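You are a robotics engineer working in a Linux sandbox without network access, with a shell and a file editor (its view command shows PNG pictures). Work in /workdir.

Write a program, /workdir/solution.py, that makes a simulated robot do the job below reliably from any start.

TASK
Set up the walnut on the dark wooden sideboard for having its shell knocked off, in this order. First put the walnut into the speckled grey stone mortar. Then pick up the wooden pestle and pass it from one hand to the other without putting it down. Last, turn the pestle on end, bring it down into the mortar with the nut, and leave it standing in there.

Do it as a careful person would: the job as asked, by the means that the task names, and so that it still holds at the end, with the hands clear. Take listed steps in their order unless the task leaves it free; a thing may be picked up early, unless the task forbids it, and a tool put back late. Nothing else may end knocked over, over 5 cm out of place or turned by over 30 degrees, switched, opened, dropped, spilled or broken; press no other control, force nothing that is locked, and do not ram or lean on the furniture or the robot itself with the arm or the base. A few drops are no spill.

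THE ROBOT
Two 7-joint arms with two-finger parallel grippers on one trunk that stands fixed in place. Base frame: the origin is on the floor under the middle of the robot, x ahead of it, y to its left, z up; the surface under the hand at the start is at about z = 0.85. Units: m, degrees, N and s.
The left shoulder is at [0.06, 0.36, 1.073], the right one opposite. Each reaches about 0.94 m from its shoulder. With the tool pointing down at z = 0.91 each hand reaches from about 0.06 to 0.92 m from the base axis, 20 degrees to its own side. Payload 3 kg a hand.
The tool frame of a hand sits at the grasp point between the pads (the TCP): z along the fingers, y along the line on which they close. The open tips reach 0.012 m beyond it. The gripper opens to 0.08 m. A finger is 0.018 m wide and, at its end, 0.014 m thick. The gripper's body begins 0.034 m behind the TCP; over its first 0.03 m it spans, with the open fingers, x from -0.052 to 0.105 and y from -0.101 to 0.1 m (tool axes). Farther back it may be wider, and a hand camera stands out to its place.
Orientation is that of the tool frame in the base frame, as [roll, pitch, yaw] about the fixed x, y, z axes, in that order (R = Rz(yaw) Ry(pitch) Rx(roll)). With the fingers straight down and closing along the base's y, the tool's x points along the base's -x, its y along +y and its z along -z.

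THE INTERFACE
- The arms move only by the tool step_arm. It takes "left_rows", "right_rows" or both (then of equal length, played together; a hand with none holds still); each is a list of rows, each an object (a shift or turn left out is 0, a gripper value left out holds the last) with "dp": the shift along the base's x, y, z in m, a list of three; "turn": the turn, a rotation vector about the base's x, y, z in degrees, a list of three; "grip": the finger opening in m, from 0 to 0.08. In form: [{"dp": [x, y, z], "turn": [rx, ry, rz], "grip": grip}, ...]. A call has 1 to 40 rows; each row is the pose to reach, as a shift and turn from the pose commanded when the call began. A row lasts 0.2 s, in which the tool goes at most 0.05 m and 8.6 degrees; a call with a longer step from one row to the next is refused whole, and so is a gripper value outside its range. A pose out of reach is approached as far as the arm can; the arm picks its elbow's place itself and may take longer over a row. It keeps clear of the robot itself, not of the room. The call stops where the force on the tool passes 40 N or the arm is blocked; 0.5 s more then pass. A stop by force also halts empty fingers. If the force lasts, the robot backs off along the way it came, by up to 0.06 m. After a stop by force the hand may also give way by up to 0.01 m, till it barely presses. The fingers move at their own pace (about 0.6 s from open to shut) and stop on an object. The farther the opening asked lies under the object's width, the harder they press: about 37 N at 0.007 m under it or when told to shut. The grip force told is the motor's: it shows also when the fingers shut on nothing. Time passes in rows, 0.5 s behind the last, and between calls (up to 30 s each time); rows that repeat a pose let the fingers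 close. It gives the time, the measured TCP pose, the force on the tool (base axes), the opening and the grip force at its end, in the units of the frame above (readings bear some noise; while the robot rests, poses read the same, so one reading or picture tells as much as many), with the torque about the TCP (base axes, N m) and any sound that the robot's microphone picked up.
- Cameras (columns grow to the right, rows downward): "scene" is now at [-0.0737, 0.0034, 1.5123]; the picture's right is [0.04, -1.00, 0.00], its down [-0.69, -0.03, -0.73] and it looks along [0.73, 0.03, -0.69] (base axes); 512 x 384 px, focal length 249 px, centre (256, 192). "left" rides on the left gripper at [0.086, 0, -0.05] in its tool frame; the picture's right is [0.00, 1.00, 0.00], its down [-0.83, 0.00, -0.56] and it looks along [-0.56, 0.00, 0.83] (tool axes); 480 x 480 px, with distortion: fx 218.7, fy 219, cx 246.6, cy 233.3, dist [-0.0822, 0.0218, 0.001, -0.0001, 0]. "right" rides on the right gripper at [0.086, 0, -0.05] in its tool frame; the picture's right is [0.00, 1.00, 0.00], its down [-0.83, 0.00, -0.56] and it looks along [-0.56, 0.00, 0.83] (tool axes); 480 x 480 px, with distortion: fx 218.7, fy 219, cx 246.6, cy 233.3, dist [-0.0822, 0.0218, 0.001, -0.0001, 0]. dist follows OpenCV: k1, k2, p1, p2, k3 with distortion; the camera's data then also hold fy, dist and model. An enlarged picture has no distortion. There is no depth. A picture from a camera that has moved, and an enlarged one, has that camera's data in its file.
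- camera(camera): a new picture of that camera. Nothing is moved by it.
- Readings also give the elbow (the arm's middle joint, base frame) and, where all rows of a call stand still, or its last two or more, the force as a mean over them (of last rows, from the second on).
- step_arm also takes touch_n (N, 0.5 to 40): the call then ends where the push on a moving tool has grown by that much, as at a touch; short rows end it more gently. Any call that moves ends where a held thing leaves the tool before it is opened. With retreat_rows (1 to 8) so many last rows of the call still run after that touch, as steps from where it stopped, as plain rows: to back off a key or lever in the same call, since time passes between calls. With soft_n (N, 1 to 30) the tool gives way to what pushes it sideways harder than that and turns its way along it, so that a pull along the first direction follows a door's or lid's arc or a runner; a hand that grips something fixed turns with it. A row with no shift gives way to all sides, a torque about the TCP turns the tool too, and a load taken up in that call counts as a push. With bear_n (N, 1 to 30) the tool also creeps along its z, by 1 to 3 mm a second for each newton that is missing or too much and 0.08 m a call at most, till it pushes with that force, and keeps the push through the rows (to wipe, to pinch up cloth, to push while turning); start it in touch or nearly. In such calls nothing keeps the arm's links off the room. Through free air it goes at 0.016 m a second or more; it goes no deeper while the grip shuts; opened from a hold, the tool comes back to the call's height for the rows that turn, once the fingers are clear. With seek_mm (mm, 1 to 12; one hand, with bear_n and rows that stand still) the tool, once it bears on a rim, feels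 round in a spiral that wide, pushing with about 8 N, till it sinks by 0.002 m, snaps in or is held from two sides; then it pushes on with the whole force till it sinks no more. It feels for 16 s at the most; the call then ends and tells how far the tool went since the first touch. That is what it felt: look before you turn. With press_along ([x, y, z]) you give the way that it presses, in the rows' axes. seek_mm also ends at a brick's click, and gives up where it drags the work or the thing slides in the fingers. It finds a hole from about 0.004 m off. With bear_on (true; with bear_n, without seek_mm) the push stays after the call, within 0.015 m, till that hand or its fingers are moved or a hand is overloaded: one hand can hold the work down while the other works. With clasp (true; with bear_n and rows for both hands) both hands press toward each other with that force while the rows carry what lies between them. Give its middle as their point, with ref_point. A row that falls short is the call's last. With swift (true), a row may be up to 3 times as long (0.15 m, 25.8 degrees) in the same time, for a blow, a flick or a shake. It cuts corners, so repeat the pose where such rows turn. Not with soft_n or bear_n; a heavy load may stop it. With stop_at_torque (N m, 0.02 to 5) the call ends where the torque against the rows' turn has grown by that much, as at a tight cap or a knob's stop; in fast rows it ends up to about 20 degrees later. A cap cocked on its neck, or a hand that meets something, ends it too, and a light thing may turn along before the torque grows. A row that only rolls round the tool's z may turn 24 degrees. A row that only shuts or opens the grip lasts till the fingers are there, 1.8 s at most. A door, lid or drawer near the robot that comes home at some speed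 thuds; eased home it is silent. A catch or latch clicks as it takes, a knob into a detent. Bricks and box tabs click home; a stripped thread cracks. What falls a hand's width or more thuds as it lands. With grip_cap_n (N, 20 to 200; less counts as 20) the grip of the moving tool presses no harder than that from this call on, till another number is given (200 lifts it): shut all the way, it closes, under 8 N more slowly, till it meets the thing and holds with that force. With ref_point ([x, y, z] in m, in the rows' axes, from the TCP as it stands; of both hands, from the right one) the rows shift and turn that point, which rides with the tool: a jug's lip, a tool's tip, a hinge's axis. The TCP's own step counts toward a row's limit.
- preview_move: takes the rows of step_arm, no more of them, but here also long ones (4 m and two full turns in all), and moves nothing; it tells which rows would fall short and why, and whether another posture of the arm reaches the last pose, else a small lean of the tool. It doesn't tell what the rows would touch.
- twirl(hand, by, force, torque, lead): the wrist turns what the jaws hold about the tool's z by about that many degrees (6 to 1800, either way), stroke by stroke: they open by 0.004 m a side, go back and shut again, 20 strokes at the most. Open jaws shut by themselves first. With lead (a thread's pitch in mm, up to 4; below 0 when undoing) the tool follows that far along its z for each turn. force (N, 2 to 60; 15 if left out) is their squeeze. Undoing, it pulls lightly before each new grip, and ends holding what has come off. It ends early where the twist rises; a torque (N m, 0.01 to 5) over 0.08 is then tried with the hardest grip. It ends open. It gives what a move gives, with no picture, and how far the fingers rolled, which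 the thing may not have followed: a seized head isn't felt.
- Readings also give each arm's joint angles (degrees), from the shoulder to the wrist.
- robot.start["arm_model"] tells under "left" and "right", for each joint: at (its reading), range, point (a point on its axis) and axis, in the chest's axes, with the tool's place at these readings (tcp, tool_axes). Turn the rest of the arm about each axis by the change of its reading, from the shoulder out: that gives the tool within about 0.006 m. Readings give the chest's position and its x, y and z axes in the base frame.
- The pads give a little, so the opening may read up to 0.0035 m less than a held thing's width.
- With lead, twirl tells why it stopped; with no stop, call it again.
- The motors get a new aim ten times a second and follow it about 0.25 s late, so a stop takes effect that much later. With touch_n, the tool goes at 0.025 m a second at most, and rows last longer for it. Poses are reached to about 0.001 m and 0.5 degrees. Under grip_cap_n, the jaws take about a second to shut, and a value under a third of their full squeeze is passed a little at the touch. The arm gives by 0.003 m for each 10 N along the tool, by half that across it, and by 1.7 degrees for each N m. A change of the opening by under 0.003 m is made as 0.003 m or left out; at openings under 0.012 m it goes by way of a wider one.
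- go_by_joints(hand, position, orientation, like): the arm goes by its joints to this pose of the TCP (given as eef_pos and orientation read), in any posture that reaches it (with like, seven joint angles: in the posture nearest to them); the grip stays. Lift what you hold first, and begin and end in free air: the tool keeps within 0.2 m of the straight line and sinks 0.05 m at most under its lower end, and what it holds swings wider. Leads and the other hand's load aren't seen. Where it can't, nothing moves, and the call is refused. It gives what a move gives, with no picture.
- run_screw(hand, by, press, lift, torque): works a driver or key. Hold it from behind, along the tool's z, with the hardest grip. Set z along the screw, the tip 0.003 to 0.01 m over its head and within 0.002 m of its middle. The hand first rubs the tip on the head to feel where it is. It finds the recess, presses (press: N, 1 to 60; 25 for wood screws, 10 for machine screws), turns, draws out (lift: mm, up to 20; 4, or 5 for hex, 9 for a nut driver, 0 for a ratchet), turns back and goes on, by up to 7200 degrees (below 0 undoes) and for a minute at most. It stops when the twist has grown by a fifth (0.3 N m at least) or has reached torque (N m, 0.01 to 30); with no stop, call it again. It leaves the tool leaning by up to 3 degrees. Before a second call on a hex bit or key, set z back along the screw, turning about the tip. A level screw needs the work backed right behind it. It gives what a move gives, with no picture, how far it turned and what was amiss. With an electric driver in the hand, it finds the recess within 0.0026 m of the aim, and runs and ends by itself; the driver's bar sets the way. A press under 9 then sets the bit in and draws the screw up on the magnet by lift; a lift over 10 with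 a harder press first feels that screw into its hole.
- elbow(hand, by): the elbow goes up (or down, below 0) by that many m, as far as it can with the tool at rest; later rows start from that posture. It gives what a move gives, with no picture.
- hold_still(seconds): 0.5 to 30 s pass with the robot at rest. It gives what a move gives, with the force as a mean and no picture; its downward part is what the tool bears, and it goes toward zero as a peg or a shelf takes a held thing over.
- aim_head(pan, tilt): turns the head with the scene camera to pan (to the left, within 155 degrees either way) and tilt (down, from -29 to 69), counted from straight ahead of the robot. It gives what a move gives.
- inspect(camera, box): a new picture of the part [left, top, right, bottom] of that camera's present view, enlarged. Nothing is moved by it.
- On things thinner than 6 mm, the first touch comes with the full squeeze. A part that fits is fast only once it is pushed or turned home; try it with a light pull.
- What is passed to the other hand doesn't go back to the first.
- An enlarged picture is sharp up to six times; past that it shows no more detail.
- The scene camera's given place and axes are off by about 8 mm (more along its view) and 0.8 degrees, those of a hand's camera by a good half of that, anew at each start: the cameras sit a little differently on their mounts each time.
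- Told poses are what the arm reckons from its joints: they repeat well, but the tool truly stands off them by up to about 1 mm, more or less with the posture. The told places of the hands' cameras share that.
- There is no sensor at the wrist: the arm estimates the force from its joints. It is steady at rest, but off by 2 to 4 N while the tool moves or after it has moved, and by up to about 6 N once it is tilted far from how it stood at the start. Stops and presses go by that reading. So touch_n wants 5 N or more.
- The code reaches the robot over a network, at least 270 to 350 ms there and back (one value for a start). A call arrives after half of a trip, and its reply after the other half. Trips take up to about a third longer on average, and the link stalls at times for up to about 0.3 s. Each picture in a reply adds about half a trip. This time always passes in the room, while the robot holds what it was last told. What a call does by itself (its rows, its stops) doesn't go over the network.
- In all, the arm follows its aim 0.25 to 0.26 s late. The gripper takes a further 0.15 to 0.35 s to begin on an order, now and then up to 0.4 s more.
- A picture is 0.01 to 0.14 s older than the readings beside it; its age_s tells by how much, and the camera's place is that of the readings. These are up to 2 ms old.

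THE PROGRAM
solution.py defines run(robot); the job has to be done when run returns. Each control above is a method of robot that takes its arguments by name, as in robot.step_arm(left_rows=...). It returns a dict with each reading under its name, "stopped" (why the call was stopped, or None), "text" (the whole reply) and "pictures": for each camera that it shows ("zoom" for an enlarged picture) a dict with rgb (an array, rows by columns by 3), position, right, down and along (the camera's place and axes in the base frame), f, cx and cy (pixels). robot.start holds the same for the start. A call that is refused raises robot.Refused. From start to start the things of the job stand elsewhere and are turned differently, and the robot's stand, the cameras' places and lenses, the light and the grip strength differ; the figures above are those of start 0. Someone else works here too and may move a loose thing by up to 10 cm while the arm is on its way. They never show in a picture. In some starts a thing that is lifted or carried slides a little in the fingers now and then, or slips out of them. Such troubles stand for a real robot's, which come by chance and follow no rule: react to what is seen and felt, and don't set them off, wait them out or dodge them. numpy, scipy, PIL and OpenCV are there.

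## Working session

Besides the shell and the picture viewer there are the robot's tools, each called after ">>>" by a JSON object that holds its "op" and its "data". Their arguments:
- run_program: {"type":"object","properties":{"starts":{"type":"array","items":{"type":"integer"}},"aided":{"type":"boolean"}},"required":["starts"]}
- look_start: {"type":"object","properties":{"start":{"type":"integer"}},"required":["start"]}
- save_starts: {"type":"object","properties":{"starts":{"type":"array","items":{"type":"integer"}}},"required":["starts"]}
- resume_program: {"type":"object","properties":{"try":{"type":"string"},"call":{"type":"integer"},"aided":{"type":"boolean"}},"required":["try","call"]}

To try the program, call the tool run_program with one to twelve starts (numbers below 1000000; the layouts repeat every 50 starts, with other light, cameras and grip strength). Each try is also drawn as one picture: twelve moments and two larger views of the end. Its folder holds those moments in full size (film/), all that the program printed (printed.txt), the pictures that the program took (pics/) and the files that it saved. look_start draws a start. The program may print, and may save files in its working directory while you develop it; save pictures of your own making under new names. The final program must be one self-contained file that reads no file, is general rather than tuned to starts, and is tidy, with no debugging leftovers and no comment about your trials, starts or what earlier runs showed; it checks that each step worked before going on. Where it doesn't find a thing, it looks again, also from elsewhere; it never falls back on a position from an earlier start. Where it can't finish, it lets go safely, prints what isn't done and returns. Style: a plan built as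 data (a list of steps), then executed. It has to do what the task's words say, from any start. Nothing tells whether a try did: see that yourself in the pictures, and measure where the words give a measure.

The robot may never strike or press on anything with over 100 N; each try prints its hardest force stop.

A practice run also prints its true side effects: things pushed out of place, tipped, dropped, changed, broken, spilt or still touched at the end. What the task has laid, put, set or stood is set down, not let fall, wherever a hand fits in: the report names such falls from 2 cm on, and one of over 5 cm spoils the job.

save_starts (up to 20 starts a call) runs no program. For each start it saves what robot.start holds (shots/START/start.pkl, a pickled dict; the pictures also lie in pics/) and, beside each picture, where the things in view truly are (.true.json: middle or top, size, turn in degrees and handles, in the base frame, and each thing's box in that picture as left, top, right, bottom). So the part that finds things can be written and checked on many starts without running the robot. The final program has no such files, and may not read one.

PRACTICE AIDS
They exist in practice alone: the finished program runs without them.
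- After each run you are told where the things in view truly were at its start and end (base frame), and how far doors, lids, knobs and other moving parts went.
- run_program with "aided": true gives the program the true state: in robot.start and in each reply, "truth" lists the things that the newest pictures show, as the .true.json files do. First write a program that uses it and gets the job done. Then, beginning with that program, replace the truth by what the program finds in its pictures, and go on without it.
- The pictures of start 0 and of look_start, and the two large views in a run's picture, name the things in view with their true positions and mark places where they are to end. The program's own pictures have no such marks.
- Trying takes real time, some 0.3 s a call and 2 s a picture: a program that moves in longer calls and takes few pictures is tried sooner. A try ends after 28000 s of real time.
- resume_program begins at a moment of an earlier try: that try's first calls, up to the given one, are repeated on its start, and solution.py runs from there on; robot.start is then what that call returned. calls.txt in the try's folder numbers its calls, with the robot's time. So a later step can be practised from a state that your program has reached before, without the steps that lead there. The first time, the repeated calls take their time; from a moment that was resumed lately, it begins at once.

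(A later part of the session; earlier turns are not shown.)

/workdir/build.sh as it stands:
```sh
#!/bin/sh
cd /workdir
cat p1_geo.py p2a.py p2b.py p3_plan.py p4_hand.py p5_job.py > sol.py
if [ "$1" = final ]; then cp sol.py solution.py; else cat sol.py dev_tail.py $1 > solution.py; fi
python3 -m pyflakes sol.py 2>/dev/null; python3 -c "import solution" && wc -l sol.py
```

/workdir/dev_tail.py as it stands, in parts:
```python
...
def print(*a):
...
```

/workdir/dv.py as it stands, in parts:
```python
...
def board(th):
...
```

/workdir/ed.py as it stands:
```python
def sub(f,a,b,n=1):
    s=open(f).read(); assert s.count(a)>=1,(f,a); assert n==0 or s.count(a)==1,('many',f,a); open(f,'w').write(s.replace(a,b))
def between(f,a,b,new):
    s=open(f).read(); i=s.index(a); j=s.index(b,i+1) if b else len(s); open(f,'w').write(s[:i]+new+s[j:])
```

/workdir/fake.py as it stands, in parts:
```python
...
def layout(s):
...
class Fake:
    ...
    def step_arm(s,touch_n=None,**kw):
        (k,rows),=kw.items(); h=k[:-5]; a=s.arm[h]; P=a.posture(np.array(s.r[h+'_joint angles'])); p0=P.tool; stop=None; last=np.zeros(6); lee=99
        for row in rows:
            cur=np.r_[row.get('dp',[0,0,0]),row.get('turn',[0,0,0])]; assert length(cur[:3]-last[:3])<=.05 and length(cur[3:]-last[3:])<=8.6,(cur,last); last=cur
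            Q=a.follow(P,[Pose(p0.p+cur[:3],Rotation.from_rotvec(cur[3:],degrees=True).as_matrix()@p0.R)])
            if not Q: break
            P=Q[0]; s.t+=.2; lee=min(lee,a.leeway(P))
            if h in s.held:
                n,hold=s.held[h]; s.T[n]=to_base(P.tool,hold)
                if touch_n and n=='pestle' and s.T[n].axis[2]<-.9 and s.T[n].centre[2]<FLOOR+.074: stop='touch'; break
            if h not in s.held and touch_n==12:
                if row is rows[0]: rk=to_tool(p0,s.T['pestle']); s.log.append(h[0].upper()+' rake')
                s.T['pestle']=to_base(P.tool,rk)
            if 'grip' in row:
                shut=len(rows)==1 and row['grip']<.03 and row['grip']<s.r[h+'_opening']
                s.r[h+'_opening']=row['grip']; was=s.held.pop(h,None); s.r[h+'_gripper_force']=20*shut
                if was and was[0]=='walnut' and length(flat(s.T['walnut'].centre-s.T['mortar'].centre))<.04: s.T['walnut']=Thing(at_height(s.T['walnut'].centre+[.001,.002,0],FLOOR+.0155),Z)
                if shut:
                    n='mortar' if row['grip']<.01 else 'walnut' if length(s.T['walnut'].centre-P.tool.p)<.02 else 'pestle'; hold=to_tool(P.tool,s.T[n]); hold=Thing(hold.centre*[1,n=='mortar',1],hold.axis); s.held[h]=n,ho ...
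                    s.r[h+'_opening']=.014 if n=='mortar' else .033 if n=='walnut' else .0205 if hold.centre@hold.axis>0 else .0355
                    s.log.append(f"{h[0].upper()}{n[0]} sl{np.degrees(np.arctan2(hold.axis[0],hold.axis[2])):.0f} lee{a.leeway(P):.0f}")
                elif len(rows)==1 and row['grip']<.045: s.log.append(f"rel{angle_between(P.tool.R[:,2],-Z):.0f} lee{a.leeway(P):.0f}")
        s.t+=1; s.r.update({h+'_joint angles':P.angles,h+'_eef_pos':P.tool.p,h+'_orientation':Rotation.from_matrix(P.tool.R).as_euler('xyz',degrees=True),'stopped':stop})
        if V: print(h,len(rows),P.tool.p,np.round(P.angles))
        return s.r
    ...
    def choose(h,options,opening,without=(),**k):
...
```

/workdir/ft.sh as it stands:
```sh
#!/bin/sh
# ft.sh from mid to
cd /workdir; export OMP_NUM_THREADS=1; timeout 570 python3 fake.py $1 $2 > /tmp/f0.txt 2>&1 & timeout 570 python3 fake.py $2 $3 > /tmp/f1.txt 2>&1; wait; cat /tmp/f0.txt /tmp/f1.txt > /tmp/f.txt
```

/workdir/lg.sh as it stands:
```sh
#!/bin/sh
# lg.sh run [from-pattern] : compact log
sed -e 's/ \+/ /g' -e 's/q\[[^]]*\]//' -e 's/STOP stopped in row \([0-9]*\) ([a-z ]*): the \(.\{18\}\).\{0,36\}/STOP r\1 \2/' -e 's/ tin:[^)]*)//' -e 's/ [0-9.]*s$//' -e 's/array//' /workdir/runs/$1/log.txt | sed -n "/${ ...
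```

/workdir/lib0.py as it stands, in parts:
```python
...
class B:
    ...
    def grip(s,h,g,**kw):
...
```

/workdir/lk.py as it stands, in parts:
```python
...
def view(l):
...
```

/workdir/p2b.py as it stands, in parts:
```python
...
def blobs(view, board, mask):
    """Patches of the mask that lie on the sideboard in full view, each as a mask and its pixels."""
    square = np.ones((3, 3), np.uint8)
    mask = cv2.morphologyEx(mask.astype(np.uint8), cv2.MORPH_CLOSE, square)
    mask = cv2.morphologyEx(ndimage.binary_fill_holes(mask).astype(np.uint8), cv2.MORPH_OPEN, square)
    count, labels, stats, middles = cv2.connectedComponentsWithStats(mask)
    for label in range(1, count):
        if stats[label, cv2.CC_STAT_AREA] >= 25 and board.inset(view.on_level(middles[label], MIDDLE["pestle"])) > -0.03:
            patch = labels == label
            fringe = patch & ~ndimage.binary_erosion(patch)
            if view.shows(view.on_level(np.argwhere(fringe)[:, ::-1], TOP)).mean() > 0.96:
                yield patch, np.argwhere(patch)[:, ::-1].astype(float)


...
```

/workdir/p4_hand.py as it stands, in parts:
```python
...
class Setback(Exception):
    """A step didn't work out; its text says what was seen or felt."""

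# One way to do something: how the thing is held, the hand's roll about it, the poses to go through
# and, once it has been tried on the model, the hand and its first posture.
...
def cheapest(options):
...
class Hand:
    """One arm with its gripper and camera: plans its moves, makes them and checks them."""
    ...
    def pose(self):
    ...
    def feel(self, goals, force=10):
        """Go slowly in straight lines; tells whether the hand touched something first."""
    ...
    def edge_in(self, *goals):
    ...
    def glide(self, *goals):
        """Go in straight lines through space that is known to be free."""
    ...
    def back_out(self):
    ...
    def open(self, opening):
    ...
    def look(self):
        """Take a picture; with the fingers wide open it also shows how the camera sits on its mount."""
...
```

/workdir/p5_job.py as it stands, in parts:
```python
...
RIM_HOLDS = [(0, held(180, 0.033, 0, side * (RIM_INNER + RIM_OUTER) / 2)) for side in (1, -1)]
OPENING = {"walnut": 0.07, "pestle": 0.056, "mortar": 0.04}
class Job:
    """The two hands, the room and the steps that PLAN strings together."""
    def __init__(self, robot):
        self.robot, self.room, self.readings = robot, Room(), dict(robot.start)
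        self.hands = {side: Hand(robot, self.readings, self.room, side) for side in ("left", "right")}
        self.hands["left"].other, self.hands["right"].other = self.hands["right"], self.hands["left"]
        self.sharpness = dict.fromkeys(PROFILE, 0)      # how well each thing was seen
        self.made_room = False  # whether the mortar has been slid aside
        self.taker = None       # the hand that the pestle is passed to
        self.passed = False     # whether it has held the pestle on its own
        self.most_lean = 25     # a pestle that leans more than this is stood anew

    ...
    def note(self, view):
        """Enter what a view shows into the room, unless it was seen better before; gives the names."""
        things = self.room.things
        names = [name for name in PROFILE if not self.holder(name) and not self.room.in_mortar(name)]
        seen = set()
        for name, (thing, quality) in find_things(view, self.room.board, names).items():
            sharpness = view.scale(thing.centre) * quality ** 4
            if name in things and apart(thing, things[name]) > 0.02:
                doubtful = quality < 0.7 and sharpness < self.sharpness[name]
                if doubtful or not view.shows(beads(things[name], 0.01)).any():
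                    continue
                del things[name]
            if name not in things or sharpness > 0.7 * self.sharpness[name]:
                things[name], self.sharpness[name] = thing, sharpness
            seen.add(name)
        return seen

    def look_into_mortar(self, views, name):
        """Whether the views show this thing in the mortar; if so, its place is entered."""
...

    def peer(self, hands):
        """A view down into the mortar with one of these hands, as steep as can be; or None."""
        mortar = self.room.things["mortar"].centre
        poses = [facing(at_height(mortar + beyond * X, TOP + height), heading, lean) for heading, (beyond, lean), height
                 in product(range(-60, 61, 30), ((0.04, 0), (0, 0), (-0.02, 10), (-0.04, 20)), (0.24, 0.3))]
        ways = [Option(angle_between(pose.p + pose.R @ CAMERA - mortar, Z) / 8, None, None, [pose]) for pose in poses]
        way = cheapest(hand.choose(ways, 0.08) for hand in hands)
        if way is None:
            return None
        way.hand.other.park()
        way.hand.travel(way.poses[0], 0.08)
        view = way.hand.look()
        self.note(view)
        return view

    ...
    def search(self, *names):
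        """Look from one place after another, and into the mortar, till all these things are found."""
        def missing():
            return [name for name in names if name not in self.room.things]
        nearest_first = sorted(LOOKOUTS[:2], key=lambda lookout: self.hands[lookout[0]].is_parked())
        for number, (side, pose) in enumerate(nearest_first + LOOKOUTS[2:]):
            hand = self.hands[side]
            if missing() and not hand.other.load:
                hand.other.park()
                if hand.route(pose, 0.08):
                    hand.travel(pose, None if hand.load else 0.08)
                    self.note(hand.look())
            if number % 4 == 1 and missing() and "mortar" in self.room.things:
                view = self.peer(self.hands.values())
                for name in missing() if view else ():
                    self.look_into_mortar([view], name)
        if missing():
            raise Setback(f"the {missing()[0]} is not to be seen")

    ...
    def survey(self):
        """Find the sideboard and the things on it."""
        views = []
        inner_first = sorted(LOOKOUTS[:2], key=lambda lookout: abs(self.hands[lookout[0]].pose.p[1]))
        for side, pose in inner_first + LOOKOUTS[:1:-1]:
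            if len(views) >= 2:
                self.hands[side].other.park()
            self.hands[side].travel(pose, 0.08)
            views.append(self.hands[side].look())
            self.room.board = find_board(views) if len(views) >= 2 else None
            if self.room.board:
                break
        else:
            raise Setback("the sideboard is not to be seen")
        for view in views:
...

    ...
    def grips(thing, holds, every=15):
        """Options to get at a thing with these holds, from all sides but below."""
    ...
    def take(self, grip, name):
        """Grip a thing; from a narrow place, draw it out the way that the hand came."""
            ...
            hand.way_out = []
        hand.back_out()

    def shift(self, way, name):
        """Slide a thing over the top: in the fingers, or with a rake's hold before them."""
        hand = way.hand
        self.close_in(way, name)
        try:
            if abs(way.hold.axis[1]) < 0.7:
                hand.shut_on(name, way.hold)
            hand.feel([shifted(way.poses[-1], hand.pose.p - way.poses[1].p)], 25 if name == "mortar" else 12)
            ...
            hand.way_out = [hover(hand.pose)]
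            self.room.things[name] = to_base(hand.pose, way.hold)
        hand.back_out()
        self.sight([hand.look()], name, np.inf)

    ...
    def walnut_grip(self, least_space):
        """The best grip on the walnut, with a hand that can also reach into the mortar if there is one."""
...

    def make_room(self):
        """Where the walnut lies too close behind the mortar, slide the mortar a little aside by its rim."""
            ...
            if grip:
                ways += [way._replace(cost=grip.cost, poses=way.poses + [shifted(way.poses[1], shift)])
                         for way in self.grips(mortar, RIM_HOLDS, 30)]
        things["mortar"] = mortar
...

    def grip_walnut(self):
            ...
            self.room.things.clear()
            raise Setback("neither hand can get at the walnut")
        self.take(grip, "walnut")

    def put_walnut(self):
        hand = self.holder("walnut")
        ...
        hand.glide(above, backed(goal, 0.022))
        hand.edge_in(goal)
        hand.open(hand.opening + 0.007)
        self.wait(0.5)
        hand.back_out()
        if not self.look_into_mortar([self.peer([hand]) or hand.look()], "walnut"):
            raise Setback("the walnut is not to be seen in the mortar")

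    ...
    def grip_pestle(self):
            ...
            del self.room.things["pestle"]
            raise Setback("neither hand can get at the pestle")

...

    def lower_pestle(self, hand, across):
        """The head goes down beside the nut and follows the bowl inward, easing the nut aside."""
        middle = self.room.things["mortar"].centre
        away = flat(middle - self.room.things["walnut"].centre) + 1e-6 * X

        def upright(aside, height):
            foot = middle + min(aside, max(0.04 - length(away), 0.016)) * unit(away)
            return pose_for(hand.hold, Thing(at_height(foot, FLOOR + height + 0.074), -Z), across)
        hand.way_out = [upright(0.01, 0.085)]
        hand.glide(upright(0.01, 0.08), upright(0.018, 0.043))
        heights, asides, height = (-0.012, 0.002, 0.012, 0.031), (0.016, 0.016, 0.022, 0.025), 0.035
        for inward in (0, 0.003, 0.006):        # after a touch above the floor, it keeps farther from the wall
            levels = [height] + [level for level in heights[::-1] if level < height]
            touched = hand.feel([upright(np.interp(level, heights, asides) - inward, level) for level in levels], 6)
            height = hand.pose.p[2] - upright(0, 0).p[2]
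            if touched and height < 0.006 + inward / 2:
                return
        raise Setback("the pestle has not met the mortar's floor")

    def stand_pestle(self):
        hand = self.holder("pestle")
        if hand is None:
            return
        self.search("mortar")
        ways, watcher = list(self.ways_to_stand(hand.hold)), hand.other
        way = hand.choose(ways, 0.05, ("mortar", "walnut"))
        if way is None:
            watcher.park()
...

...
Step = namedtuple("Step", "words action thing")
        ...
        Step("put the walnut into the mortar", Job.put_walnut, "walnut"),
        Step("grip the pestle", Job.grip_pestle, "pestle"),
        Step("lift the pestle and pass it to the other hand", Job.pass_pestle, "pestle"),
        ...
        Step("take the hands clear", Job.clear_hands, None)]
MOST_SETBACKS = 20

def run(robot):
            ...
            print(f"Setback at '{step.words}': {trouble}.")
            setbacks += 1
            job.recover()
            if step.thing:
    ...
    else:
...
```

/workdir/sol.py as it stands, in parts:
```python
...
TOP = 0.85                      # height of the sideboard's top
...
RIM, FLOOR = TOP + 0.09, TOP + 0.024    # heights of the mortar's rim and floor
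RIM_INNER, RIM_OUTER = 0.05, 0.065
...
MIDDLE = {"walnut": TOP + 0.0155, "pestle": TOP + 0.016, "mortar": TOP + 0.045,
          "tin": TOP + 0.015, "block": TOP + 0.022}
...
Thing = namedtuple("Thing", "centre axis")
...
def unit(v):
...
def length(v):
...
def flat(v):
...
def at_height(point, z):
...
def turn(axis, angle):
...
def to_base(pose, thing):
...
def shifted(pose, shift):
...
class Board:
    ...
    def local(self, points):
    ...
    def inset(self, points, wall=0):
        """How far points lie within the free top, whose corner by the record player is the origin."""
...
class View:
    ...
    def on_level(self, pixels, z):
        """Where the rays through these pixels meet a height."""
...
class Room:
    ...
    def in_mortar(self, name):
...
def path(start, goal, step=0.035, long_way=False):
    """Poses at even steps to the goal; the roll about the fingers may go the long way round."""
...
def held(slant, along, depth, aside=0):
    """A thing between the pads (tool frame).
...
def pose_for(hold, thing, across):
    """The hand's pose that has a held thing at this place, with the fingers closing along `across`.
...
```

```bash
cd /workdir && for r in 1 8; do ./lg.sh 020_start$r 'grip the wal' | grep -v 'look' | sed -n '4,12p'; done; ./lg.sh 020_start1 'stand the' | grep -v 'look\|found\|^==' | head -40 | cut -c1-150
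```

```text
 found mortar:[-1. -1.1 0. ](1.00) walnut:[-227.1 -225.8 0.5](0.74)
 8 t29 R n5 [ 625 -187 974] o40.0/0 F[1.1 1.1 1.7]  
 found mortar:[-0.4 -0.7 0. ](0.92) walnut:[-223.7 -207.3 0.5](0.74)
 10 t33 R n10 [ 625 -186 927] o40.0/0 F[1.7 0.6 2.2]  
 11 t34 R n1 [ 625 -186 928] o16.8/36 F[1.2 1.3 1.5]  
 12 t37 R n9 [ 593 -205 929] o17.8/41 F[6.8 4.3 4.5]  mortar@[0.601, -0.149, 0.895]/-97/1 
 13 t39 R n1 [ 594 -206 930] o40.4/0 F[2. 1.1 0.5]  
 14 t41 R n4 [ 590 -209 998] o40.4/0 F[1.2 1.5 0.7]  
 found mortar:[-0.7 -0.4 0. ](1.00)
 found mortar:[0.5 1.7 0. ](0.90) walnut:[2.9 0.3 0.5](0.88)
 8 t26 R n6 [718 -35 972] o40.1/0 F[0.2 0.8 0.9]  
 found mortar:[0.4 1.1 0. ](0.89) walnut:[ 3.1 -0.2 0.5](0.85)
 10 t30 R n9 [718 -36 928] o40.1/0 F[-0.2 0.6 1.7]  
 11 t32 R n1 [717 -35 928] o16.3/25 F[-3.4 -0.8 1.5]  
 12 t34 R n8 [687 -18 930] o15.8/24 F[ 5.8 -2.1 2.8]  mortar@[0.694, 0.035, 0.896]/-53/2 
 13 t36 R n1 [686 -18 930] o39.8/0 F[0.6 0.7 1.3]  mortar@[0.694, 0.034, 0.895]/-53/0 
 14 t38 R n4 [682 -15 998] o39.8/0 F[-1.3 1. 0.8]  
 found mortar:[0.2 0.9 0. ](0.90) walnut:[3.5 0.1 0.5](0.90)
 50 t124 R n10 [ 585 -324 1140] o80.0/0 F[1.6 0.6 1.2]  
 51 t130 L n25 [ 519 -151 1079] o20.6/41 F[ 2.3 1. -1.6]  pestle@[0.52, -0.151, 1.036]/-60/90 
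 held pestle:[-1. 0.3 -0.9] yaw -126.0/-62.0 tilt 89.3/90 (([-25.5, -0.1, 36.5]), -35.5, 0.3)
 in mortar walnut:[ 5.6 -1.1 0.5]
 54 t134 L n7 [ 583 -150 1035] o20.6/41 F[ 2.6 -0.7 -0.9]  pestle@[0.584, -0.15, 0.992]/20/91 
 55 t136 L n14 [ 576 -149 1022] o20.6/41 F[3.5 0.5 1.2]  STOP r7 force on the tool  c walnut@[0.602, -0.151, 0.89]/-6/0 pestle@[0.577, -0.149, 0.979]/
 56 t138 L n11 [ 578 -149 1022] o20.6/41 F[ 2.9 1.9 -1.5]  STOP r4 force on the tool  c pestle@[0.579, -0.149, 0.979]/28/91 
 57 t139 L n11 [ 582 -148 1022] o20.6/41 F[ 1.3 1.9 -1.5]  STOP r3 force on the tool  c pestle@[0.583, -0.149, 0.979]/-11/91 
Setback at 'stand the pestle in the mortar': the pestle has not met the mortar's floor.
 59 t142 L n4 [ 590 -150 1077] o20.6/41 F[ 2.1 1.3 -2.1]  pestle@[0.592, -0.15, 1.034]/-10/91 
 60 t143 R n1 [ 586 -323 1140] o80.0/0 F[0.1 1.8 1.4]  
 61 t145 L n3 [ 520 -151 1078] o20.6/42 F[ 3.1 0.4 -1.3]  pestle@[0.522, -0.151, 1.035]/27/90 
 62 camera pestle@[0.521, -0.152, 1.035]/31/90
 held pestle:[-1.3 0.9 -1.5] yaw 171.2/30.0 tilt 89.6/90 (([-25.2, 0.2, 36.2]), -35.5, 0.3)
 in mortar walnut:[ 5.3 -0. 0.5]
 64 t149 L n7 [ 583 -149 1035] o20.6/42 F[ 1.8 0.9 -0.9]  pestle@[0.584, -0.149, 0.992]/30/91 
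 65 t152 L n14 [ 576 -148 1022] o20.6/41 F[2.2 1.8 0.5]  STOP r7 force on the tool  c pestle@[0.578, -0.149, 0.979]/-11/91 
 66 t153 L n11 [ 578 -148 1022] o20.6/41 F[2.2 1.7 1.1]  STOP r3 force on the tool  c pestle@[0.579, -0.148, 0.979]/-8/91 
 67 t155 L n11 [ 582 -150 1022] o20.6/41 F[3.3 1.2 0.2]  STOP r4 force on the tool  c pestle@[0.583, -0.15, 0.979]/43/90 
Setback at 'stand the pestle in the mortar': the pestle has not met the mortar's floor.
 69 t158 L n4 [ 591 -150 1076] o20.6/42 F[ 1.8 0.9 -1.4]  pestle@[0.592, -0.15, 1.033]/50/90 
 70 t159 R n1 [ 586 -323 1139] o80.0/0 F[ 1.7 1.5 -0.4]  
 71 t160 L n3 [ 521 -150 1077] o20.6/42 F[ 3. -0.2 -1.4]  pestle@[0.522, -0.15, 1.034]/25/91 
 held pestle:[ 0.2 0.9 -0.5] yaw 9.0/22.0 tilt 89.5/91 (([-24.4, 0.1, 36.6]), -35.2, 0.3)
 in mortar walnut:[ 6.2 -0.6 0.5]
 74 t164 L n7 [ 582 -148 1035] o20.6/41 F[-0.1 0.9 -1.6]  pestle@[0.583, -0.148, 0.992]/-3/90 
 75 t168 L n14 [ 585 -147 991] o20.6/41 F[ 1.3 1.5 -0.6]  STOP r14 force on the tool  walnut@[0.621, -0.151, 0.889]/-14/0 pestle@[0.586, -0.147, 0.948
 76 t170 L n1 [ 585 -146 991] o25.6/0 F[ 0.8 1.8 -0.2]  
 78 t173 L n1 [ 585 -146 991] o49.6/0 F[ 0.7 1.9 -0.2]  
 79 t175 L n5 [ 533 -147 1065] o49.6/0 F[ 2.7 0.5 -0.2]  
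 in mortar pestle:[1.1 4.7 1. ] yaw 83.7/97.0 tilt 86.3/90 3.7
 83 t184 L n24 [ 448 354 1128] o49.6/0 F[ 1.6 0.4 -0.4]  
 84 t186 L n8 [ 421 519 1151] o49.6/0 F[ 1. 0.1 -1.1]  
 86 t192 R n16 [ 420 -520 1150] o80.0/0 F[-0.1 2.1 1.1]  
Done: the walnut is in the mortar, and the pestle has changed hands and stands in it.
```

```bash
cd /workdir; python3 - <<'E'
from ed import *
between('p5_job.py','''    def lower_pestle(self''','''    def stand_pestle''','''    def lower_pestle(self, hand, across):
        """The head goes down beside the nut and follows the bowl inward, easing the nut aside."""
        middle = self.room.things["mortar"].centre
        away = flat(middle - self.room.things["walnut"].centre - self.nut_error)
        heights = np.array([-0.012, 0.002, 0.012, 0.028])
        asides = np.minimum([0.016, 0.016, 0.022, 0.026], max(0.04 - length(away), 0.016))

        def upright(aside, height):
            foot = at_height(middle + aside * unit(away), FLOOR + height)
            return pose_for(hand.hold, Thing(foot + 0.074 * Z, -Z), across)
        hand.way_out, height = [upright(0.01, 0.085)], 0.035
        hand.glide(upright(0.01, 0.08), upright(0.018, 0.043))
        for _ in range(4):
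            levels = [height + 0.001, *heights[heights < height][::-1]]
            if not hand.feel([upright(np.interp(level, heights, asides), level) for level in levels], 6):
                break
            height = hand.pose.p[2] - upright(0, 0).p[2]
            if height < 0.007:
                return
            if height > 0.026:      # at the nut's top: the nut lies nearer than it looked
                asides[-1] += 0.002
                self.nut_error += 0.002 * unit(away)
            else:
                asides -= 0.002
        raise Setback("the pestle has not met the mortar's floor")

''')
sub('p5_job.py','''        self.taker = None  ''','''        self.nut_error = 1e-6 * X       # where the nut in the mortar was felt, from where it is seen
        self.taker = None  ''')
sub('p5_job.py','''        hand.edge_in(goal)
        hand.open(hand.opening + 0.007)
''','''        hand.edge_in(goal)
        # Off the middle, the nut leaves room for the pestle.
        hand.feel([shifted(goal, np.copysign(0.009, goal.R[0, 0]) * flat(goal.R[:, 0]))], 5)
        hand.open(hand.opening + 0.006)
''')
sub('p5_job.py','''                ways += [way._replace(cost=grip.cost, poses=way.poses + [shifted(way.poses[1], shift)])
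''','''                ways += [way._replace(cost=grip.cost + 3 * length(np.cross(way.across, unit(shift))),
                                      poses=way.poses + [shifted(way.poses[1], shift)])
''')
sub('p5_job.py','''                doubtful = quality < 0.7 and sharpness < self.sharpness[name]
                if doubtful or not''','''                faint = quality < 0.7 and sharpness < self.sharpness[name]
                far = length(thing.centre - things[name].centre) > 0.12
                if faint or far or not''')
sub('p2b.py','''        if stats[label, cv2.CC_STAT_AREA] >= 25 and board.inset(view.on_level(middles[label], MIDDLE["pestle"])) > -0.03:
''','''        place = view.on_level(middles[label], MIDDLE["pestle"])
        if stats[label, cv2.CC_STAT_AREA] >= 25 and board.inset(place) > -0.012:
''')
sub('p4_hand.py','''# One way to do something''','''class Impasse(Setback):
    """Nothing can be done as things lie; only a few new looks are worth it."""


# One way to do something''')
sub('p5_job.py','raise Setback("neither hand can get at the walnut")','raise Impasse("neither hand can get at the walnut")')
sub('p5_job.py','''            raise Setback("neither hand can get at the pestle")''','''            raise Impasse("neither hand can get at the pestle")''')
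sub('p5_job.py','raise Setback(f"the {missing()[0]} is not to be seen")','raise Impasse(f"the {missing()[0]} is not to be seen")')
sub('p5_job.py','raise Setback("the sideboard is not to be seen")','raise Impasse("the sideboard is not to be seen")')
sub('p5_job.py','            setbacks += 1\n','            setbacks += 6 if isinstance(trouble, Impasse) else 1\n')
sub('p5_job.py','MOST_SETBACKS = 20','MOST_SETBACKS = 23')
E
./build.sh; python3 - <<'E'
import sys; sys.argv=['x','0','0']
sys.path.insert(0,'/workdir')
from fake import *
for n in (1020,1023,1033,1037):
    b,T=layout(n); print(n,{k:np.round(b.local(t.centre)[:2],3).tolist() for k,t in T.items()})
E
```

```text
1573 sol.py
1020 {'walnut': [-0.06, -0.441], 'pestle': [-0.391, -0.187], 'mortar': [-0.153, -0.456], 'tin': [-0.407, -0.41], 'block': [-0.418, -0.531]}
1023 {'walnut': [-0.038, -0.356], 'pestle': [-0.335, -0.169], 'mortar': [-0.138, -0.298], 'tin': [-0.361, -0.46], 'block': [-0.372, -0.58]}
1033 {'walnut': [-0.044, -0.259], 'pestle': [-0.348, -0.22], 'mortar': [-0.118, -0.347], 'tin': [-0.321, -0.46], 'block': [-0.331, -0.58]}
1037 {'walnut': [-0.032, -0.385], 'pestle': [-0.244, -0.333], 'mortar': [-0.062, -0.287], 'tin': [-0.262, -0.46], 'block': [-0.272, -0.581]}
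```

```bash
cd /workdir && python3 - <<'E'
from ed import *
between('p5_job.py','''    def make_room(self):''','''    def put_walnut''','''    def way_to_slide_mortar(self, shift):
        """The best option to slide the mortar by its rim, or None; it follows best when drawn or pushed straight."""
        ways = [way._replace(cost=3 * length(np.cross(way.across, unit(shift))),
                             poses=way.poses + [shifted(way.poses[1], shift)])
                for way in self.grips(self.room.things["mortar"], RIM_HOLDS)]
        return cheapest(hand.choose(ways, OPENING["mortar"], ["mortar"]) for hand in self.hands.values())

    def make_room(self):
        """Where the walnut lies too close behind the mortar, slide the mortar aside by as little as will do."""
        things = self.room.things
        mortar = things["mortar"]
        away = unit(flat(mortar.centre - things["walnut"].centre))
        for distance, angle in product((0.04, 0.08, 0.12), (0, 30, -30, 60, -60, 90, -90)):
            shift = distance * turn(Z, angle) @ away
            things["mortar"] = Thing(mortar.centre + shift, Z)
            track = at_height(mortar.centre + np.outer((0.5, 1), shift), TOP + 0.02)
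            helps = (self.room.distance(track, ["mortar"]).min() > RIM_OUTER + 0.005
                     and self.room.board.inset(track).min() > RIM_OUTER and self.walnut_grip(0.01))
            things["mortar"] = mortar
            if helps and (way := self.way_to_slide_mortar(shift)):
                self.mortar_home = self.mortar_home or mortar
                self.shift(way, "mortar")
                return

    def restore_mortar(self):
        for _ in range(3 if self.mortar_home else 0):
            self.search("mortar")
            shift = self.mortar_home.centre - self.room.things["mortar"].centre
            if length(shift) < 0.02:
                self.mortar_home = None
                return
            if way := self.way_to_slide_mortar(shift):
                self.shift(way, "mortar")

    def grip_walnut(self):
        self.search("mortar", "walnut")
        if self.room.in_mortar("walnut"):
            return
        grip = self.walnut_grip(0.006)
        if not grip:
            self.make_room()
        for least_space in (0.006, 0.002, -0.002):      # the hand feels its way in, so a tight fit may be tried
            grip = grip or self.walnut_grip(least_space)
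        if not grip:
            self.room.things.clear()
            raise Impasse("neither hand can get at the walnut")
        self.take(grip, "walnut")

''')
sub('p5_job.py','''        self.made_room = False  # whether the mortar has been slid aside
''','''        self.mortar_home = None  # where the mortar stood, if it has been slid aside
''')
sub('p5_job.py','''        hand.back_out()
        if not self.look_into_mortar([self.peer([hand]) or hand.look()], "walnut"):
            raise Setback("the walnut is not to be seen in the mortar")
''','''        hand.back_out()

    def check_walnut(self):
        self.search("mortar")
        self.room.things.pop("walnut", None)
        view = self.peer()
        if not (view and self.look_into_mortar([view], "walnut")):
            raise Setback("the walnut is not to be seen in the mortar")
''')
sub('p5_job.py','''    def peer(self, hands):
        """A view down into the mortar with one of these hands, as steep as can be; or None."""''','''    def peer(self):
        """A view down into the mortar, as steep as can be; or None."""''')
sub('p5_job.py','''        way = cheapest(hand.choose(ways, 0.08) for hand in hands)
''','''        first, second = sorted(self.hands.values(), key=Hand.is_parked)
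        way = first.choose(ways, 0.08) or second.choose(ways, 0.08)
''')
sub('p5_job.py','self.peer(self.hands.values())','self.peer()')
sub('p5_job.py','''        Step("grip the pestle"''','''        Step("slide the mortar back if it was moved", Job.restore_mortar, "walnut"),
        Step("see that the walnut lies in the mortar", Job.check_walnut, "walnut"),
        Step("grip the pestle"''')
sub('p5_job.py','''            self.room.things[name] = to_base(hand.pose, way.hold)
''','''            self.room.things[name] = Thing(at_height(to_base(hand.pose, way.hold).centre, MIDDLE[name]),
                                           Z if name == "mortar" else hand.pose.R @ way.hold.axis)
''')
sub('fake.py',"                n,hold=s.held[h]; s.T[n]=to_base(P.tool,hold)\n","""                n,hold=s.held[h]; old=s.T[n]; s.T[n]=to_base(P.tool,hold)
                if n=='mortar' and length(s.T['walnut'].centre-old.centre)<.04: s.T['walnut']=Thing(s.T['walnut'].centre+s.T[n].centre-old.centre,Z)
""")
E
cat > x_room.py <<'E'

_wg = Job.walnut_grip
def _wg2(job, least):
    import sys
    if not job.mortar_home and sys._getframe(1).f_code.co_name == 'grip_walnut': return None
    return _wg(job, least)
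Job.walnut_grip = _wg2
E
./build.sh && ./ft.sh 1020 1032 1044; cut -c1-200 /tmp/f.txt | sed -e 's/ lee[2-9][0-9]//g' -e 's/ |//g' -e 's/ sl180 rel0//g' -e 's/ [LR]p sl.*//'
```

```text
1597 sol.py
1020 142s cpu20 Lm Rw sl-170 lee9 rel0 Lm
1021 143s cpu11 Rm Rw sl-170 rel0 Lm elb
1022 111s cpu5 Lw sl138 rel0
1023 136s cpu29 Lm Lw sl-160 rel0 Lm
1024 136s cpu21 Rm Rw sl-170 rel0 Rm
1025 134s cpu16 Lm Lw sl-150 rel6 lee18 Lm
1026 109s cpu5 Rw sl-150 rel0
1027 137s cpu18 Lm Lw sl-150 rel0 Lm
1028 132s cpu20 Rm Rw sl-150 lee17 rel0 Rm
1029 142s cpu13 Lm Lw sl-150 rel0 Lm lee18
1030 149s cpu21 Lm Lw sl-160 rel6 lee16 Rm lee12
    !! 3 Setback at 'slide the mortar back if it was moved': the right hand fell short of its goal. ... Done: the walnut is in the mor
1031 138s cpu21 Lm Lw sl-150 rel0 Lm
1032 137s cpu8 Rm Lw Lm
1033 140s cpu20 Rm Lw sl-160 rel0 Lm
1034 144s cpu19 Lm Lw sl160 rel0 Lm
1035 143s cpu12 Lm Rw sl180 lee14 rel0 Rm elb
1036 135s cpu8 Rm Rw Rm
1037 148s cpu29 Lm Lw sl-150 lee17 rel0 Lm
1038 132s cpu20 Lm Lw sl-170 rel0 Lm
1039 147s cpu22 Lm Lw sl-150 rel0 Lm
1040 130s cpu10 Lw sl160 rel0
1041 142s cpu19 Rm Rw sl-150 rel0 Rm
1042 132s cpu14 Rw sl138 rel0 R rake R rake
1043 136s cpu25 Rm sl180 lee19 rel0 Rw sl-150 lee6 rel0 Rm lee19
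```

>>> {"op": "run_program", "data": {"starts": [3,4,6,11,25,27,28,29], "aided": true}}

```text
start 3: the program ran to its end; ended at 131 s after 53 calls; force stops 0; side effects: none; picture: runs/021_start3/film.png
truly, at the start (base frame, m): walnut middle [0.749, -0.065, 0.865], turned 51.0 degrees; mortar middle [0.722, 0.145, 0.895], turned -124.0 degrees; boxwood pestle middle [0.516, 0.259, 0.866], turned 75.0 degrees; tone arm middle [0.553, 0.483, 0.969], turned to 0.0 degrees (shut 0.0, open 48.0); record player knob middle [0.368, 0.477, 0.896], turned to 0.0 degrees (shut 0.0, open 90.0); felt polishing block middle [0.511, -0.154, 0.872], turned -86.0 degrees; record platter middle [0.532, 0.685, 0.945], turned to -0.0 degrees (shut 0.0, open 360.0); record player middle [0.536, 0.64, 0.904], turned -86.0 degrees; beeswax tin middle [0.512, -0.034, 0.865], turned -86.0 degrees; record player plug middle [0.845, 0.403, 0.97], turned -86.0 degrees; record player cord middle [0.801, 0.467, 0.87]; coffee bowl middle [0.779, -0.084, 1.585], turned -86.0 degrees
truly, at the end (base frame, m): walnut middle [0.741, 0.144, 0.889], turned 84.0 degrees; mortar middle [0.723, 0.145, 0.895], turned -123.0 degrees; boxwood pestle middle [0.706, 0.145, 0.948], turned -14.0 degrees; tone arm middle [0.553, 0.483, 0.969], turned to 0.0 degrees (shut 0.0, open 48.0); record player knob middle [0.368, 0.477, 0.896], turned to 0.0 degrees (shut 0.0, open 90.0); record platter middle [0.532, 0.685, 0.945], turned to -0.0 degrees (shut 0.0, open 360.0); record player middle [0.536, 0.64, 0.904], turned -86.0 degrees
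truly, parts that move: tone arm turns from 0 (shut) to 48 (open) degrees: 0 at the start, 0 to 0 on the way, 0 at the end; record player knob turns from 0 (shut) to 90 (open) degrees: 0 at the start, 0 to 0 on the way, 0 at the end; record platter turns from 0 (shut) to 360 (open) degrees: -0 at the start, -0 to -0 on the way, -0 at the end; right sideboard drawer slides from 0 (shut) to 316 (open) mm: 0 at the start, 0 to 0 on the way, 0 at the end; middle sideboard drawer slides from 0 (shut) to 316 (open) mm: 0 at the start, 0 to 0 on the way, 0 at the end; left sideboard drawer slides from 0 (shut) to 316 (open) mm: -0 at the start, -0 to -0 on the way, -0 at the end
Done: the walnut is in the mortar, and the pestle has changed hands and stands in it.

start 4: the program ran to its end; ended at 131 s after 54 calls; force stops 0; side effects: none; picture: runs/021_start4/film.png
truly, at the start (base frame, m): walnut middle [0.765, -0.274, 0.865], turned -122.0 degrees; mortar middle [0.68, -0.02, 0.895], turned -96.0 degrees; boxwood pestle middle [0.415, 0.076, 0.866], turned -3.0 degrees; mortar top [0.68, -0.02, 0.874], turned -96.0 degrees; record player plug middle [0.83, 0.271, 0.97], turned -92.0 degrees; tone arm middle [0.548, 0.382, 0.969], turned to 0.0 degrees (shut 0.0, open 48.0); felt polishing block middle [0.394, -0.201, 0.872], turned -92.0 degrees; record player cord middle [0.794, 0.339, 0.87]; beeswax tin middle [0.408, -0.081, 0.865], turned -92.0 degrees; record player knob middle [0.363, 0.395, 0.896], turned to 0.0 degrees (shut 0.0, open 90.0)
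truly, at the end (base frame, m): walnut middle [0.698, -0.018, 0.889], turned -113.0 degrees; mortar middle [0.681, -0.019, 0.895], turned -95.0 degrees; boxwood pestle middle [0.664, -0.021, 0.948], turned 96.0 degrees; mortar top [0.681, -0.019, 0.874], turned -95.0 degrees; record platter middle [0.549, 0.585, 0.945], turned to -0.0 degrees (shut 0.0, open 360.0); tone arm middle [0.548, 0.382, 0.969], turned to 0.0 degrees (shut 0.0, open 48.0); record player middle [0.548, 0.54, 0.904], turned -92.0 degrees; record player knob middle [0.363, 0.395, 0.896], turned to 0.0 degrees (shut 0.0, open 90.0); felt polishing block middle [0.394, -0.201, 0.872], turned -92.0 degrees; left sideboard drawer middle [0.54, 0.59, 0.722], slid to -0.0 (shut 0.0, open 0.316)
truly, parts that move: tone arm turns from 0 (shut) to 48 (open) degrees: 0 at the start, 0 to 0 on the way, 0 at the end; record player knob turns from 0 (shut) to 90 (open) degrees: 0 at the start, 0 to 0 on the way, 0 at the end; record platter turns from 0 (shut) to 360 (open) degrees: -0 at the start, -0 to -0 on the way, -0 at the end; right sideboard drawer slides from 0 (shut) to 316 (open) mm: 0 at the start, 0 to 0 on the way, 0 at the end; middle sideboard drawer slides from 0 (shut) to 316 (open) mm: 0 at the start, 0 to 0 on the way, 0 at the end; left sideboard drawer slides from 0 (shut) to 316 (open) mm: -0 at the start, -0 to -0 on the way, -0 at the end
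Done: the walnut is in the mortar, and the pestle has changed hands and stands in it.

start 6: the program ran to its end; ended at 128 s after 53 calls; force stops 0; side effects: none; picture: runs/021_start6/film.png
truly, at the start (base frame, m): walnut middle [0.634, -0.226, 0.865], turned -31.0 degrees; mortar middle [0.695, 0.045, 0.895], turned -56.0 degrees; boxwood pestle middle [0.55, 0.256, 0.866], turned -48.0 degrees; tone arm middle [0.624, 0.422, 0.969], turned to 0.0 degrees (shut 0.0, open 48.0); record player knob middle [0.44, 0.444, 0.896], turned to 0.0 degrees (shut 0.0, open 90.0); record player plug middle [0.901, 0.298, 0.97], turned -94.0 degrees; felt polishing block middle [0.445, -0.145, 0.872], turned -94.0 degrees; record player middle [0.631, 0.58, 0.904], turned -94.0 degrees; record platter middle [0.634, 0.624, 0.945], turned to -0.0 degrees (shut 0.0, open 360.0); record player cord middle [0.867, 0.369, 0.87]; beeswax tin middle [0.464, -0.027, 0.865], turned -94.0 degrees; middle sideboard drawer middle [0.598, 0.271, 0.722], slid to 0.0 (shut 0.0, open 0.316)
truly, at the end (base frame, m): walnut middle [0.715, 0.045, 0.889], turned -22.0 degrees; mortar middle [0.695, 0.045, 0.895], turned -56.0 degrees; boxwood pestle middle [0.681, 0.048, 0.948], turned 158.0 degrees; mortar top [0.695, 0.045, 0.874], turned -56.0 degrees; record player knob middle [0.44, 0.444, 0.896], turned to 0.0 degrees (shut 0.0, open 90.0); tone arm middle [0.624, 0.422, 0.969], turned to 0.0 degrees (shut 0.0, open 48.0); record platter middle [0.634, 0.624, 0.945], turned to -0.0 degrees (shut 0.0, open 360.0); record player middle [0.631, 0.58, 0.904], turned -94.0 degrees
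truly, parts that move: tone arm turns from 0 (shut) to 48 (open) degrees: 0 at the start, 0 to 0 on the way, 0 at the end; record player knob turns from 0 (shut) to 90 (open) degrees: 0 at the start, 0 to 0 on the way, 0 at the end; record platter turns from 0 (shut) to 360 (open) degrees: -0 at the start, -0 to -0 on the way, -0 at the end; middle sideboard drawer slides from 0 (shut) to 316 (open) mm: 0 at the start, 0 to 0 on the way, 0 at the end; right sideboard drawer slides from 0 (shut) to 316 (open) mm: 0 at the start, 0 to 0 on the way, 0 at the end; left sideboard drawer slides from 0 (shut) to 316 (open) mm: -0 at the start, -0 to -0 on the way, -0 at the end
Done: the walnut is in the mortar, and the pestle has changed hands and stands in it.

start 11: the program ran to its end; ended at 132 s after 52 calls; force stops 0; side effects: none; picture: runs/021_start11/film.png
truly, at the start (base frame, m): walnut middle [0.827, -0.079, 0.865], turned 43.0 degrees; mortar middle [0.76, 0.233, 0.895], turned 133.0 degrees; boxwood pestle middle [0.557, 0.302, 0.866], turned -148.0 degrees; felt polishing block middle [0.524, -0.124, 0.872], turned -85.0 degrees; tone arm middle [0.562, 0.514, 0.969], turned to 0.0 degrees (shut 0.0, open 48.0); record player knob middle [0.377, 0.506, 0.896], turned to 0.0 degrees (shut 0.0, open 90.0); beeswax tin middle [0.524, -0.003, 0.865], turned -85.0 degrees
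truly, at the end (base frame, m): walnut middle [0.783, 0.233, 0.891], turned 86.0 degrees; mortar middle [0.761, 0.233, 0.895], turned 134.0 degrees; boxwood pestle middle [0.743, 0.234, 0.948], turned -23.0 degrees; tone arm middle [0.562, 0.514, 0.969], turned to 0.0 degrees (shut 0.0, open 48.0); record player knob middle [0.377, 0.506, 0.896], turned to 0.0 degrees (shut 0.0, open 90.0); record platter middle [0.54, 0.716, 0.945], turned to -0.0 degrees (shut 0.0, open 360.0); record player middle [0.544, 0.671, 0.904], turned -85.0 degrees
truly, parts that move: tone arm turns from 0 (shut) to 48 (open) degrees: 0 at the start, 0 to 0 on the way, 0 at the end; record player knob turns from 0 (shut) to 90 (open) degrees: 0 at the start, 0 to 0 on the way, 0 at the end; right sideboard drawer slides from 0 (shut) to 316 (open) mm: 0 at the start, 0 to 0 on the way, 0 at the end; middle sideboard drawer slides from 0 (shut) to 316 (open) mm: 0 at the start, 0 to 0 on the way, 0 at the end; record platter turns from 0 (shut) to 360 (open) degrees: -0 at the start, -0 to -0 on the way, -0 at the end
Done: the walnut is in the mortar, and the pestle has changed hands and stands in it.

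start 25: the program ran to its end; ended at 157 s after 57 calls; force stops 0; side effects: none; picture: runs/021_start25/film.png
truly, at the start (base frame, m): walnut middle [0.734, 0.11, 0.865], turned 98.0 degrees; mortar middle [0.746, 0.276, 0.895], turned 58.0 degrees; boxwood pestle middle [0.533, 0.239, 0.866], turned 114.0 degrees; tone arm middle [0.585, 0.482, 0.969], turned to 0.0 degrees (shut 0.0, open 48.0); record player knob middle [0.4, 0.487, 0.896], turned to 0.0 degrees (shut 0.0, open 90.0); felt polishing block middle [0.459, -0.048, 0.872], turned -89.0 degrees; record platter middle [0.577, 0.685, 0.945], turned to -0.0 degrees (shut 0.0, open 360.0); record player middle [0.577, 0.64, 0.904], turned -89.0 degrees; beeswax tin middle [0.467, 0.072, 0.865], turned -89.0 degrees; record player plug middle [0.873, 0.385, 0.97], turned -89.0 degrees
truly, at the end (base frame, m): walnut middle [0.764, 0.276, 0.889], turned 66.0 degrees; mortar middle [0.746, 0.276, 0.895], turned 58.0 degrees; boxwood pestle middle [0.729, 0.278, 0.948], turned -7.0 degrees; tone arm middle [0.585, 0.482, 0.969], turned to 0.0 degrees (shut 0.0, open 48.0); record player knob middle [0.4, 0.487, 0.896], turned to 0.0 degrees (shut 0.0, open 90.0); record platter middle [0.577, 0.685, 0.945], turned to -0.0 degrees (shut 0.0, open 360.0); record player middle [0.577, 0.64, 0.904], turned -89.0 degrees
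truly, parts that move: tone arm turns from 0 (shut) to 48 (open) degrees: 0 at the start, 0 to 0 on the way, 0 at the end; record player knob turns from 0 (shut) to 90 (open) degrees: 0 at the start, 0 to 0 on the way, 0 at the end; record platter turns from 0 (shut) to 360 (open) degrees: -0 at the start, -0 to -0 on the way, -0 at the end; right sideboard drawer slides from 0 (shut) to 316 (open) mm: 0 at the start, 0 to 0 on the way, 0 at the end; middle sideboard drawer slides from 0 (shut) to 316 (open) mm: 0 at the start, 0 to 0 on the way, 0 at the end; left sideboard drawer slides from 0 (shut) to 316 (open) mm: -0 at the start, -0 to -0 on the way, -0 at the end
Setback at 'stand the pestle in the mortar': the right hand fell short of its goal.
Done: the walnut is in the mortar, and the pestle has changed hands and stands in it.

start 27: the program ran to its end; ended at 135 s after 53 calls; force stops 0; side effects: none; picture: runs/021_start27/film.png
truly, at the start (base frame, m): walnut middle [0.638, -0.304, 0.865], turned 113.0 degrees; mortar middle [0.683, 0.146, 0.895], turned -70.0 degrees; boxwood pestle middle [0.414, 0.115, 0.866], turned -176.0 degrees; mortar top [0.683, 0.146, 0.874], turned -70.0 degrees; tone arm middle [0.57, 0.385, 0.969], turned to 0.0 degrees (shut 0.0, open 48.0); record player plug middle [0.841, 0.249, 0.97], turned -97.0 degrees; record player knob middle [0.387, 0.414, 0.896], turned to 0.0 degrees (shut 0.0, open 90.0); felt polishing block middle [0.318, -0.222, 0.872], turned -97.0 degrees; coffee bowl middle [0.723, 0.122, 1.585], turned -97.0 degrees; beeswax tin middle [0.342, -0.104, 0.865], turned -97.0 degrees; coffee bowl middle [0.744, 0.291, 1.585], turned -97.0 degrees; coffee bowl middle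 [0.683, -0.215, 1.585], turned -97.0 degrees
truly, at the end (base frame, m): walnut middle [0.7, 0.145, 0.889], turned 112.0 degrees; mortar middle [0.683, 0.146, 0.895], turned -70.0 degrees; boxwood pestle middle [0.666, 0.149, 0.948], turned 153.0 degrees; tone arm middle [0.57, 0.385, 0.969], turned to 0.0 degrees (shut 0.0, open 48.0); record platter middle [0.589, 0.587, 0.945], turned to -0.0 degrees (shut 0.0, open 360.0); record player knob middle [0.387, 0.414, 0.896], turned to 0.0 degrees (shut 0.0, open 90.0); record player middle [0.583, 0.542, 0.904], turned -97.0 degrees; felt polishing block middle [0.318, -0.222, 0.872], turned -97.0 degrees
truly, parts that move: tone arm turns from 0 (shut) to 48 (open) degrees: 0 at the start, 0 to 0 on the way, 0 at the end; record player knob turns from 0 (shut) to 90 (open) degrees: 0 at the start, 0 to 0 on the way, 0 at the end; record platter turns from 0 (shut) to 360 (open) degrees: -0 at the start, -0 to -0 on the way, -0 at the end; right sideboard drawer slides from 0 (shut) to 316 (open) mm: 0 at the start, 0 to 0 on the way, 0 at the end; middle sideboard drawer slides from 0 (shut) to 316 (open) mm: 0 at the start, 0 to 0 on the way, 0 at the end
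Done: the walnut is in the mortar, and the pestle has changed hands and stands in it.

start 28: the program ran to its end; ended at 151 s after 56 calls; force stops 0; side effects: walnut was let fall 2 cm into its place; picture: runs/021_start28/film.png
truly, at the start (base frame, m): walnut middle [0.689, -0.227, 0.865], turned 43.0 degrees; mortar middle [0.817, 0.018, 0.895], turned -92.0 degrees; boxwood pestle middle [0.746, 0.181, 0.866], turned -69.0 degrees; tone arm middle [0.619, 0.387, 0.969], turned to 0.0 degrees (shut 0.0, open 48.0); record player knob middle [0.434, 0.401, 0.896], turned to 0.0 degrees (shut 0.0, open 90.0); felt polishing block middle [0.617, -0.246, 0.872], turned -92.0 degrees; record player plug middle [0.901, 0.274, 0.97], turned -92.0 degrees; beeswax tin middle [0.632, -0.126, 0.865], turned -92.0 degrees; record player middle [0.619, 0.545, 0.904], turned -92.0 degrees; coffee bowl middle [0.781, -0.202, 1.585], turned -92.0 degrees; record platter middle [0.621, 0.589, 0.945], turned to -0.0 degrees (shut 0.0, open 360.0)
truly, at the end (base frame, m): walnut middle [0.839, 0.025, 0.891], turned 74.0 degrees; mortar middle [0.817, 0.018, 0.895], turned -92.0 degrees; boxwood pestle middle [0.8, 0.017, 0.948], turned 102.0 degrees; mortar top [0.817, 0.018, 0.874], turned -92.0 degrees; record player knob middle [0.434, 0.401, 0.896], turned to 0.0 degrees (shut 0.0, open 90.0); record platter middle [0.621, 0.589, 0.945], turned to -0.0 degrees (shut 0.0, open 360.0); tone arm middle [0.619, 0.387, 0.969], turned to 0.0 degrees (shut 0.0, open 48.0); record player middle [0.619, 0.545, 0.904], turned -92.0 degrees; felt polishing block middle [0.617, -0.246, 0.872], turned -92.0 degrees
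truly, parts that move: tone arm turns from 0 (shut) to 48 (open) degrees: 0 at the start, 0 to 0 on the way, 0 at the end; record player knob turns from 0 (shut) to 90 (open) degrees: 0 at the start, 0 to 0 on the way, 0 at the end; record platter turns from 0 (shut) to 360 (open) degrees: -0 at the start, -0 to -0 on the way, -0 at the end; right sideboard drawer slides from 0 (shut) to 316 (open) mm: 0 at the start, 0 to 0 on the way, 0 at the end; middle sideboard drawer slides from 0 (shut) to 316 (open) mm: 0 at the start, 0 to 0 on the way, 0 at the end
Done: the walnut is in the mortar, and the pestle has changed hands and stands in it.

start 29: the program ran to its end; ended at 127 s after 52 calls; force stops 0; side effects: none; picture: runs/021_start29/film.png
truly, at the start (base frame, m): walnut middle [0.612, -0.253, 0.865], turned 136.0 degrees; mortar middle [0.711, -0.091, 0.895], turned 74.0 degrees; boxwood pestle middle [0.699, 0.129, 0.866], turned -70.0 degrees; tone arm middle [0.588, 0.412, 0.969], turned to 0.0 degrees (shut 0.0, open 48.0); felt polishing block middle [0.496, -0.216, 0.872], turned -93.0 degrees; beeswax tin middle [0.512, -0.097, 0.865], turned -93.0 degrees; record player knob middle [0.404, 0.429, 0.896], turned to 0.0 degrees (shut 0.0, open 90.0); record player plug middle [0.869, 0.298, 0.97], turned -93.0 degrees; coffee bowl middle [0.745, -0.177, 1.585], turned -93.0 degrees
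truly, at the end (base frame, m): walnut middle [0.731, -0.089, 0.889], turned 122.0 degrees; mortar middle [0.711, -0.091, 0.895], turned 74.0 degrees; boxwood pestle middle [0.697, -0.092, 0.948], turned -77.0 degrees; tone arm middle [0.588, 0.412, 0.969], turned to 0.0 degrees (shut 0.0, open 48.0); record player knob middle [0.404, 0.429, 0.896], turned to 0.0 degrees (shut 0.0, open 90.0); record platter middle [0.592, 0.615, 0.945], turned to -0.0 degrees (shut 0.0, open 360.0); record player middle [0.59, 0.57, 0.904], turned -93.0 degrees; felt polishing block middle [0.496, -0.216, 0.872], turned -93.0 degrees
truly, parts that move: tone arm turns from 0 (shut) to 48 (open) degrees: 0 at the start, 0 to 0 on the way, 0 at the end; record player knob turns from 0 (shut) to 90 (open) degrees: 0 at the start, 0 to 0 on the way, 0 at the end; record platter turns from 0 (shut) to 360 (open) degrees: -0 at the start, -0 to -0 on the way, -0 at the end; right sideboard drawer slides from 0 (shut) to 316 (open) mm: 0 at the start, 0 to 0 on the way, 0 at the end; middle sideboard drawer slides from 0 (shut) to 316 (open) mm: 0 at the start, 0 to 0 on the way, 0 at the end
Done: the walnut is in the mortar, and the pestle has changed hands and stands in it.
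```

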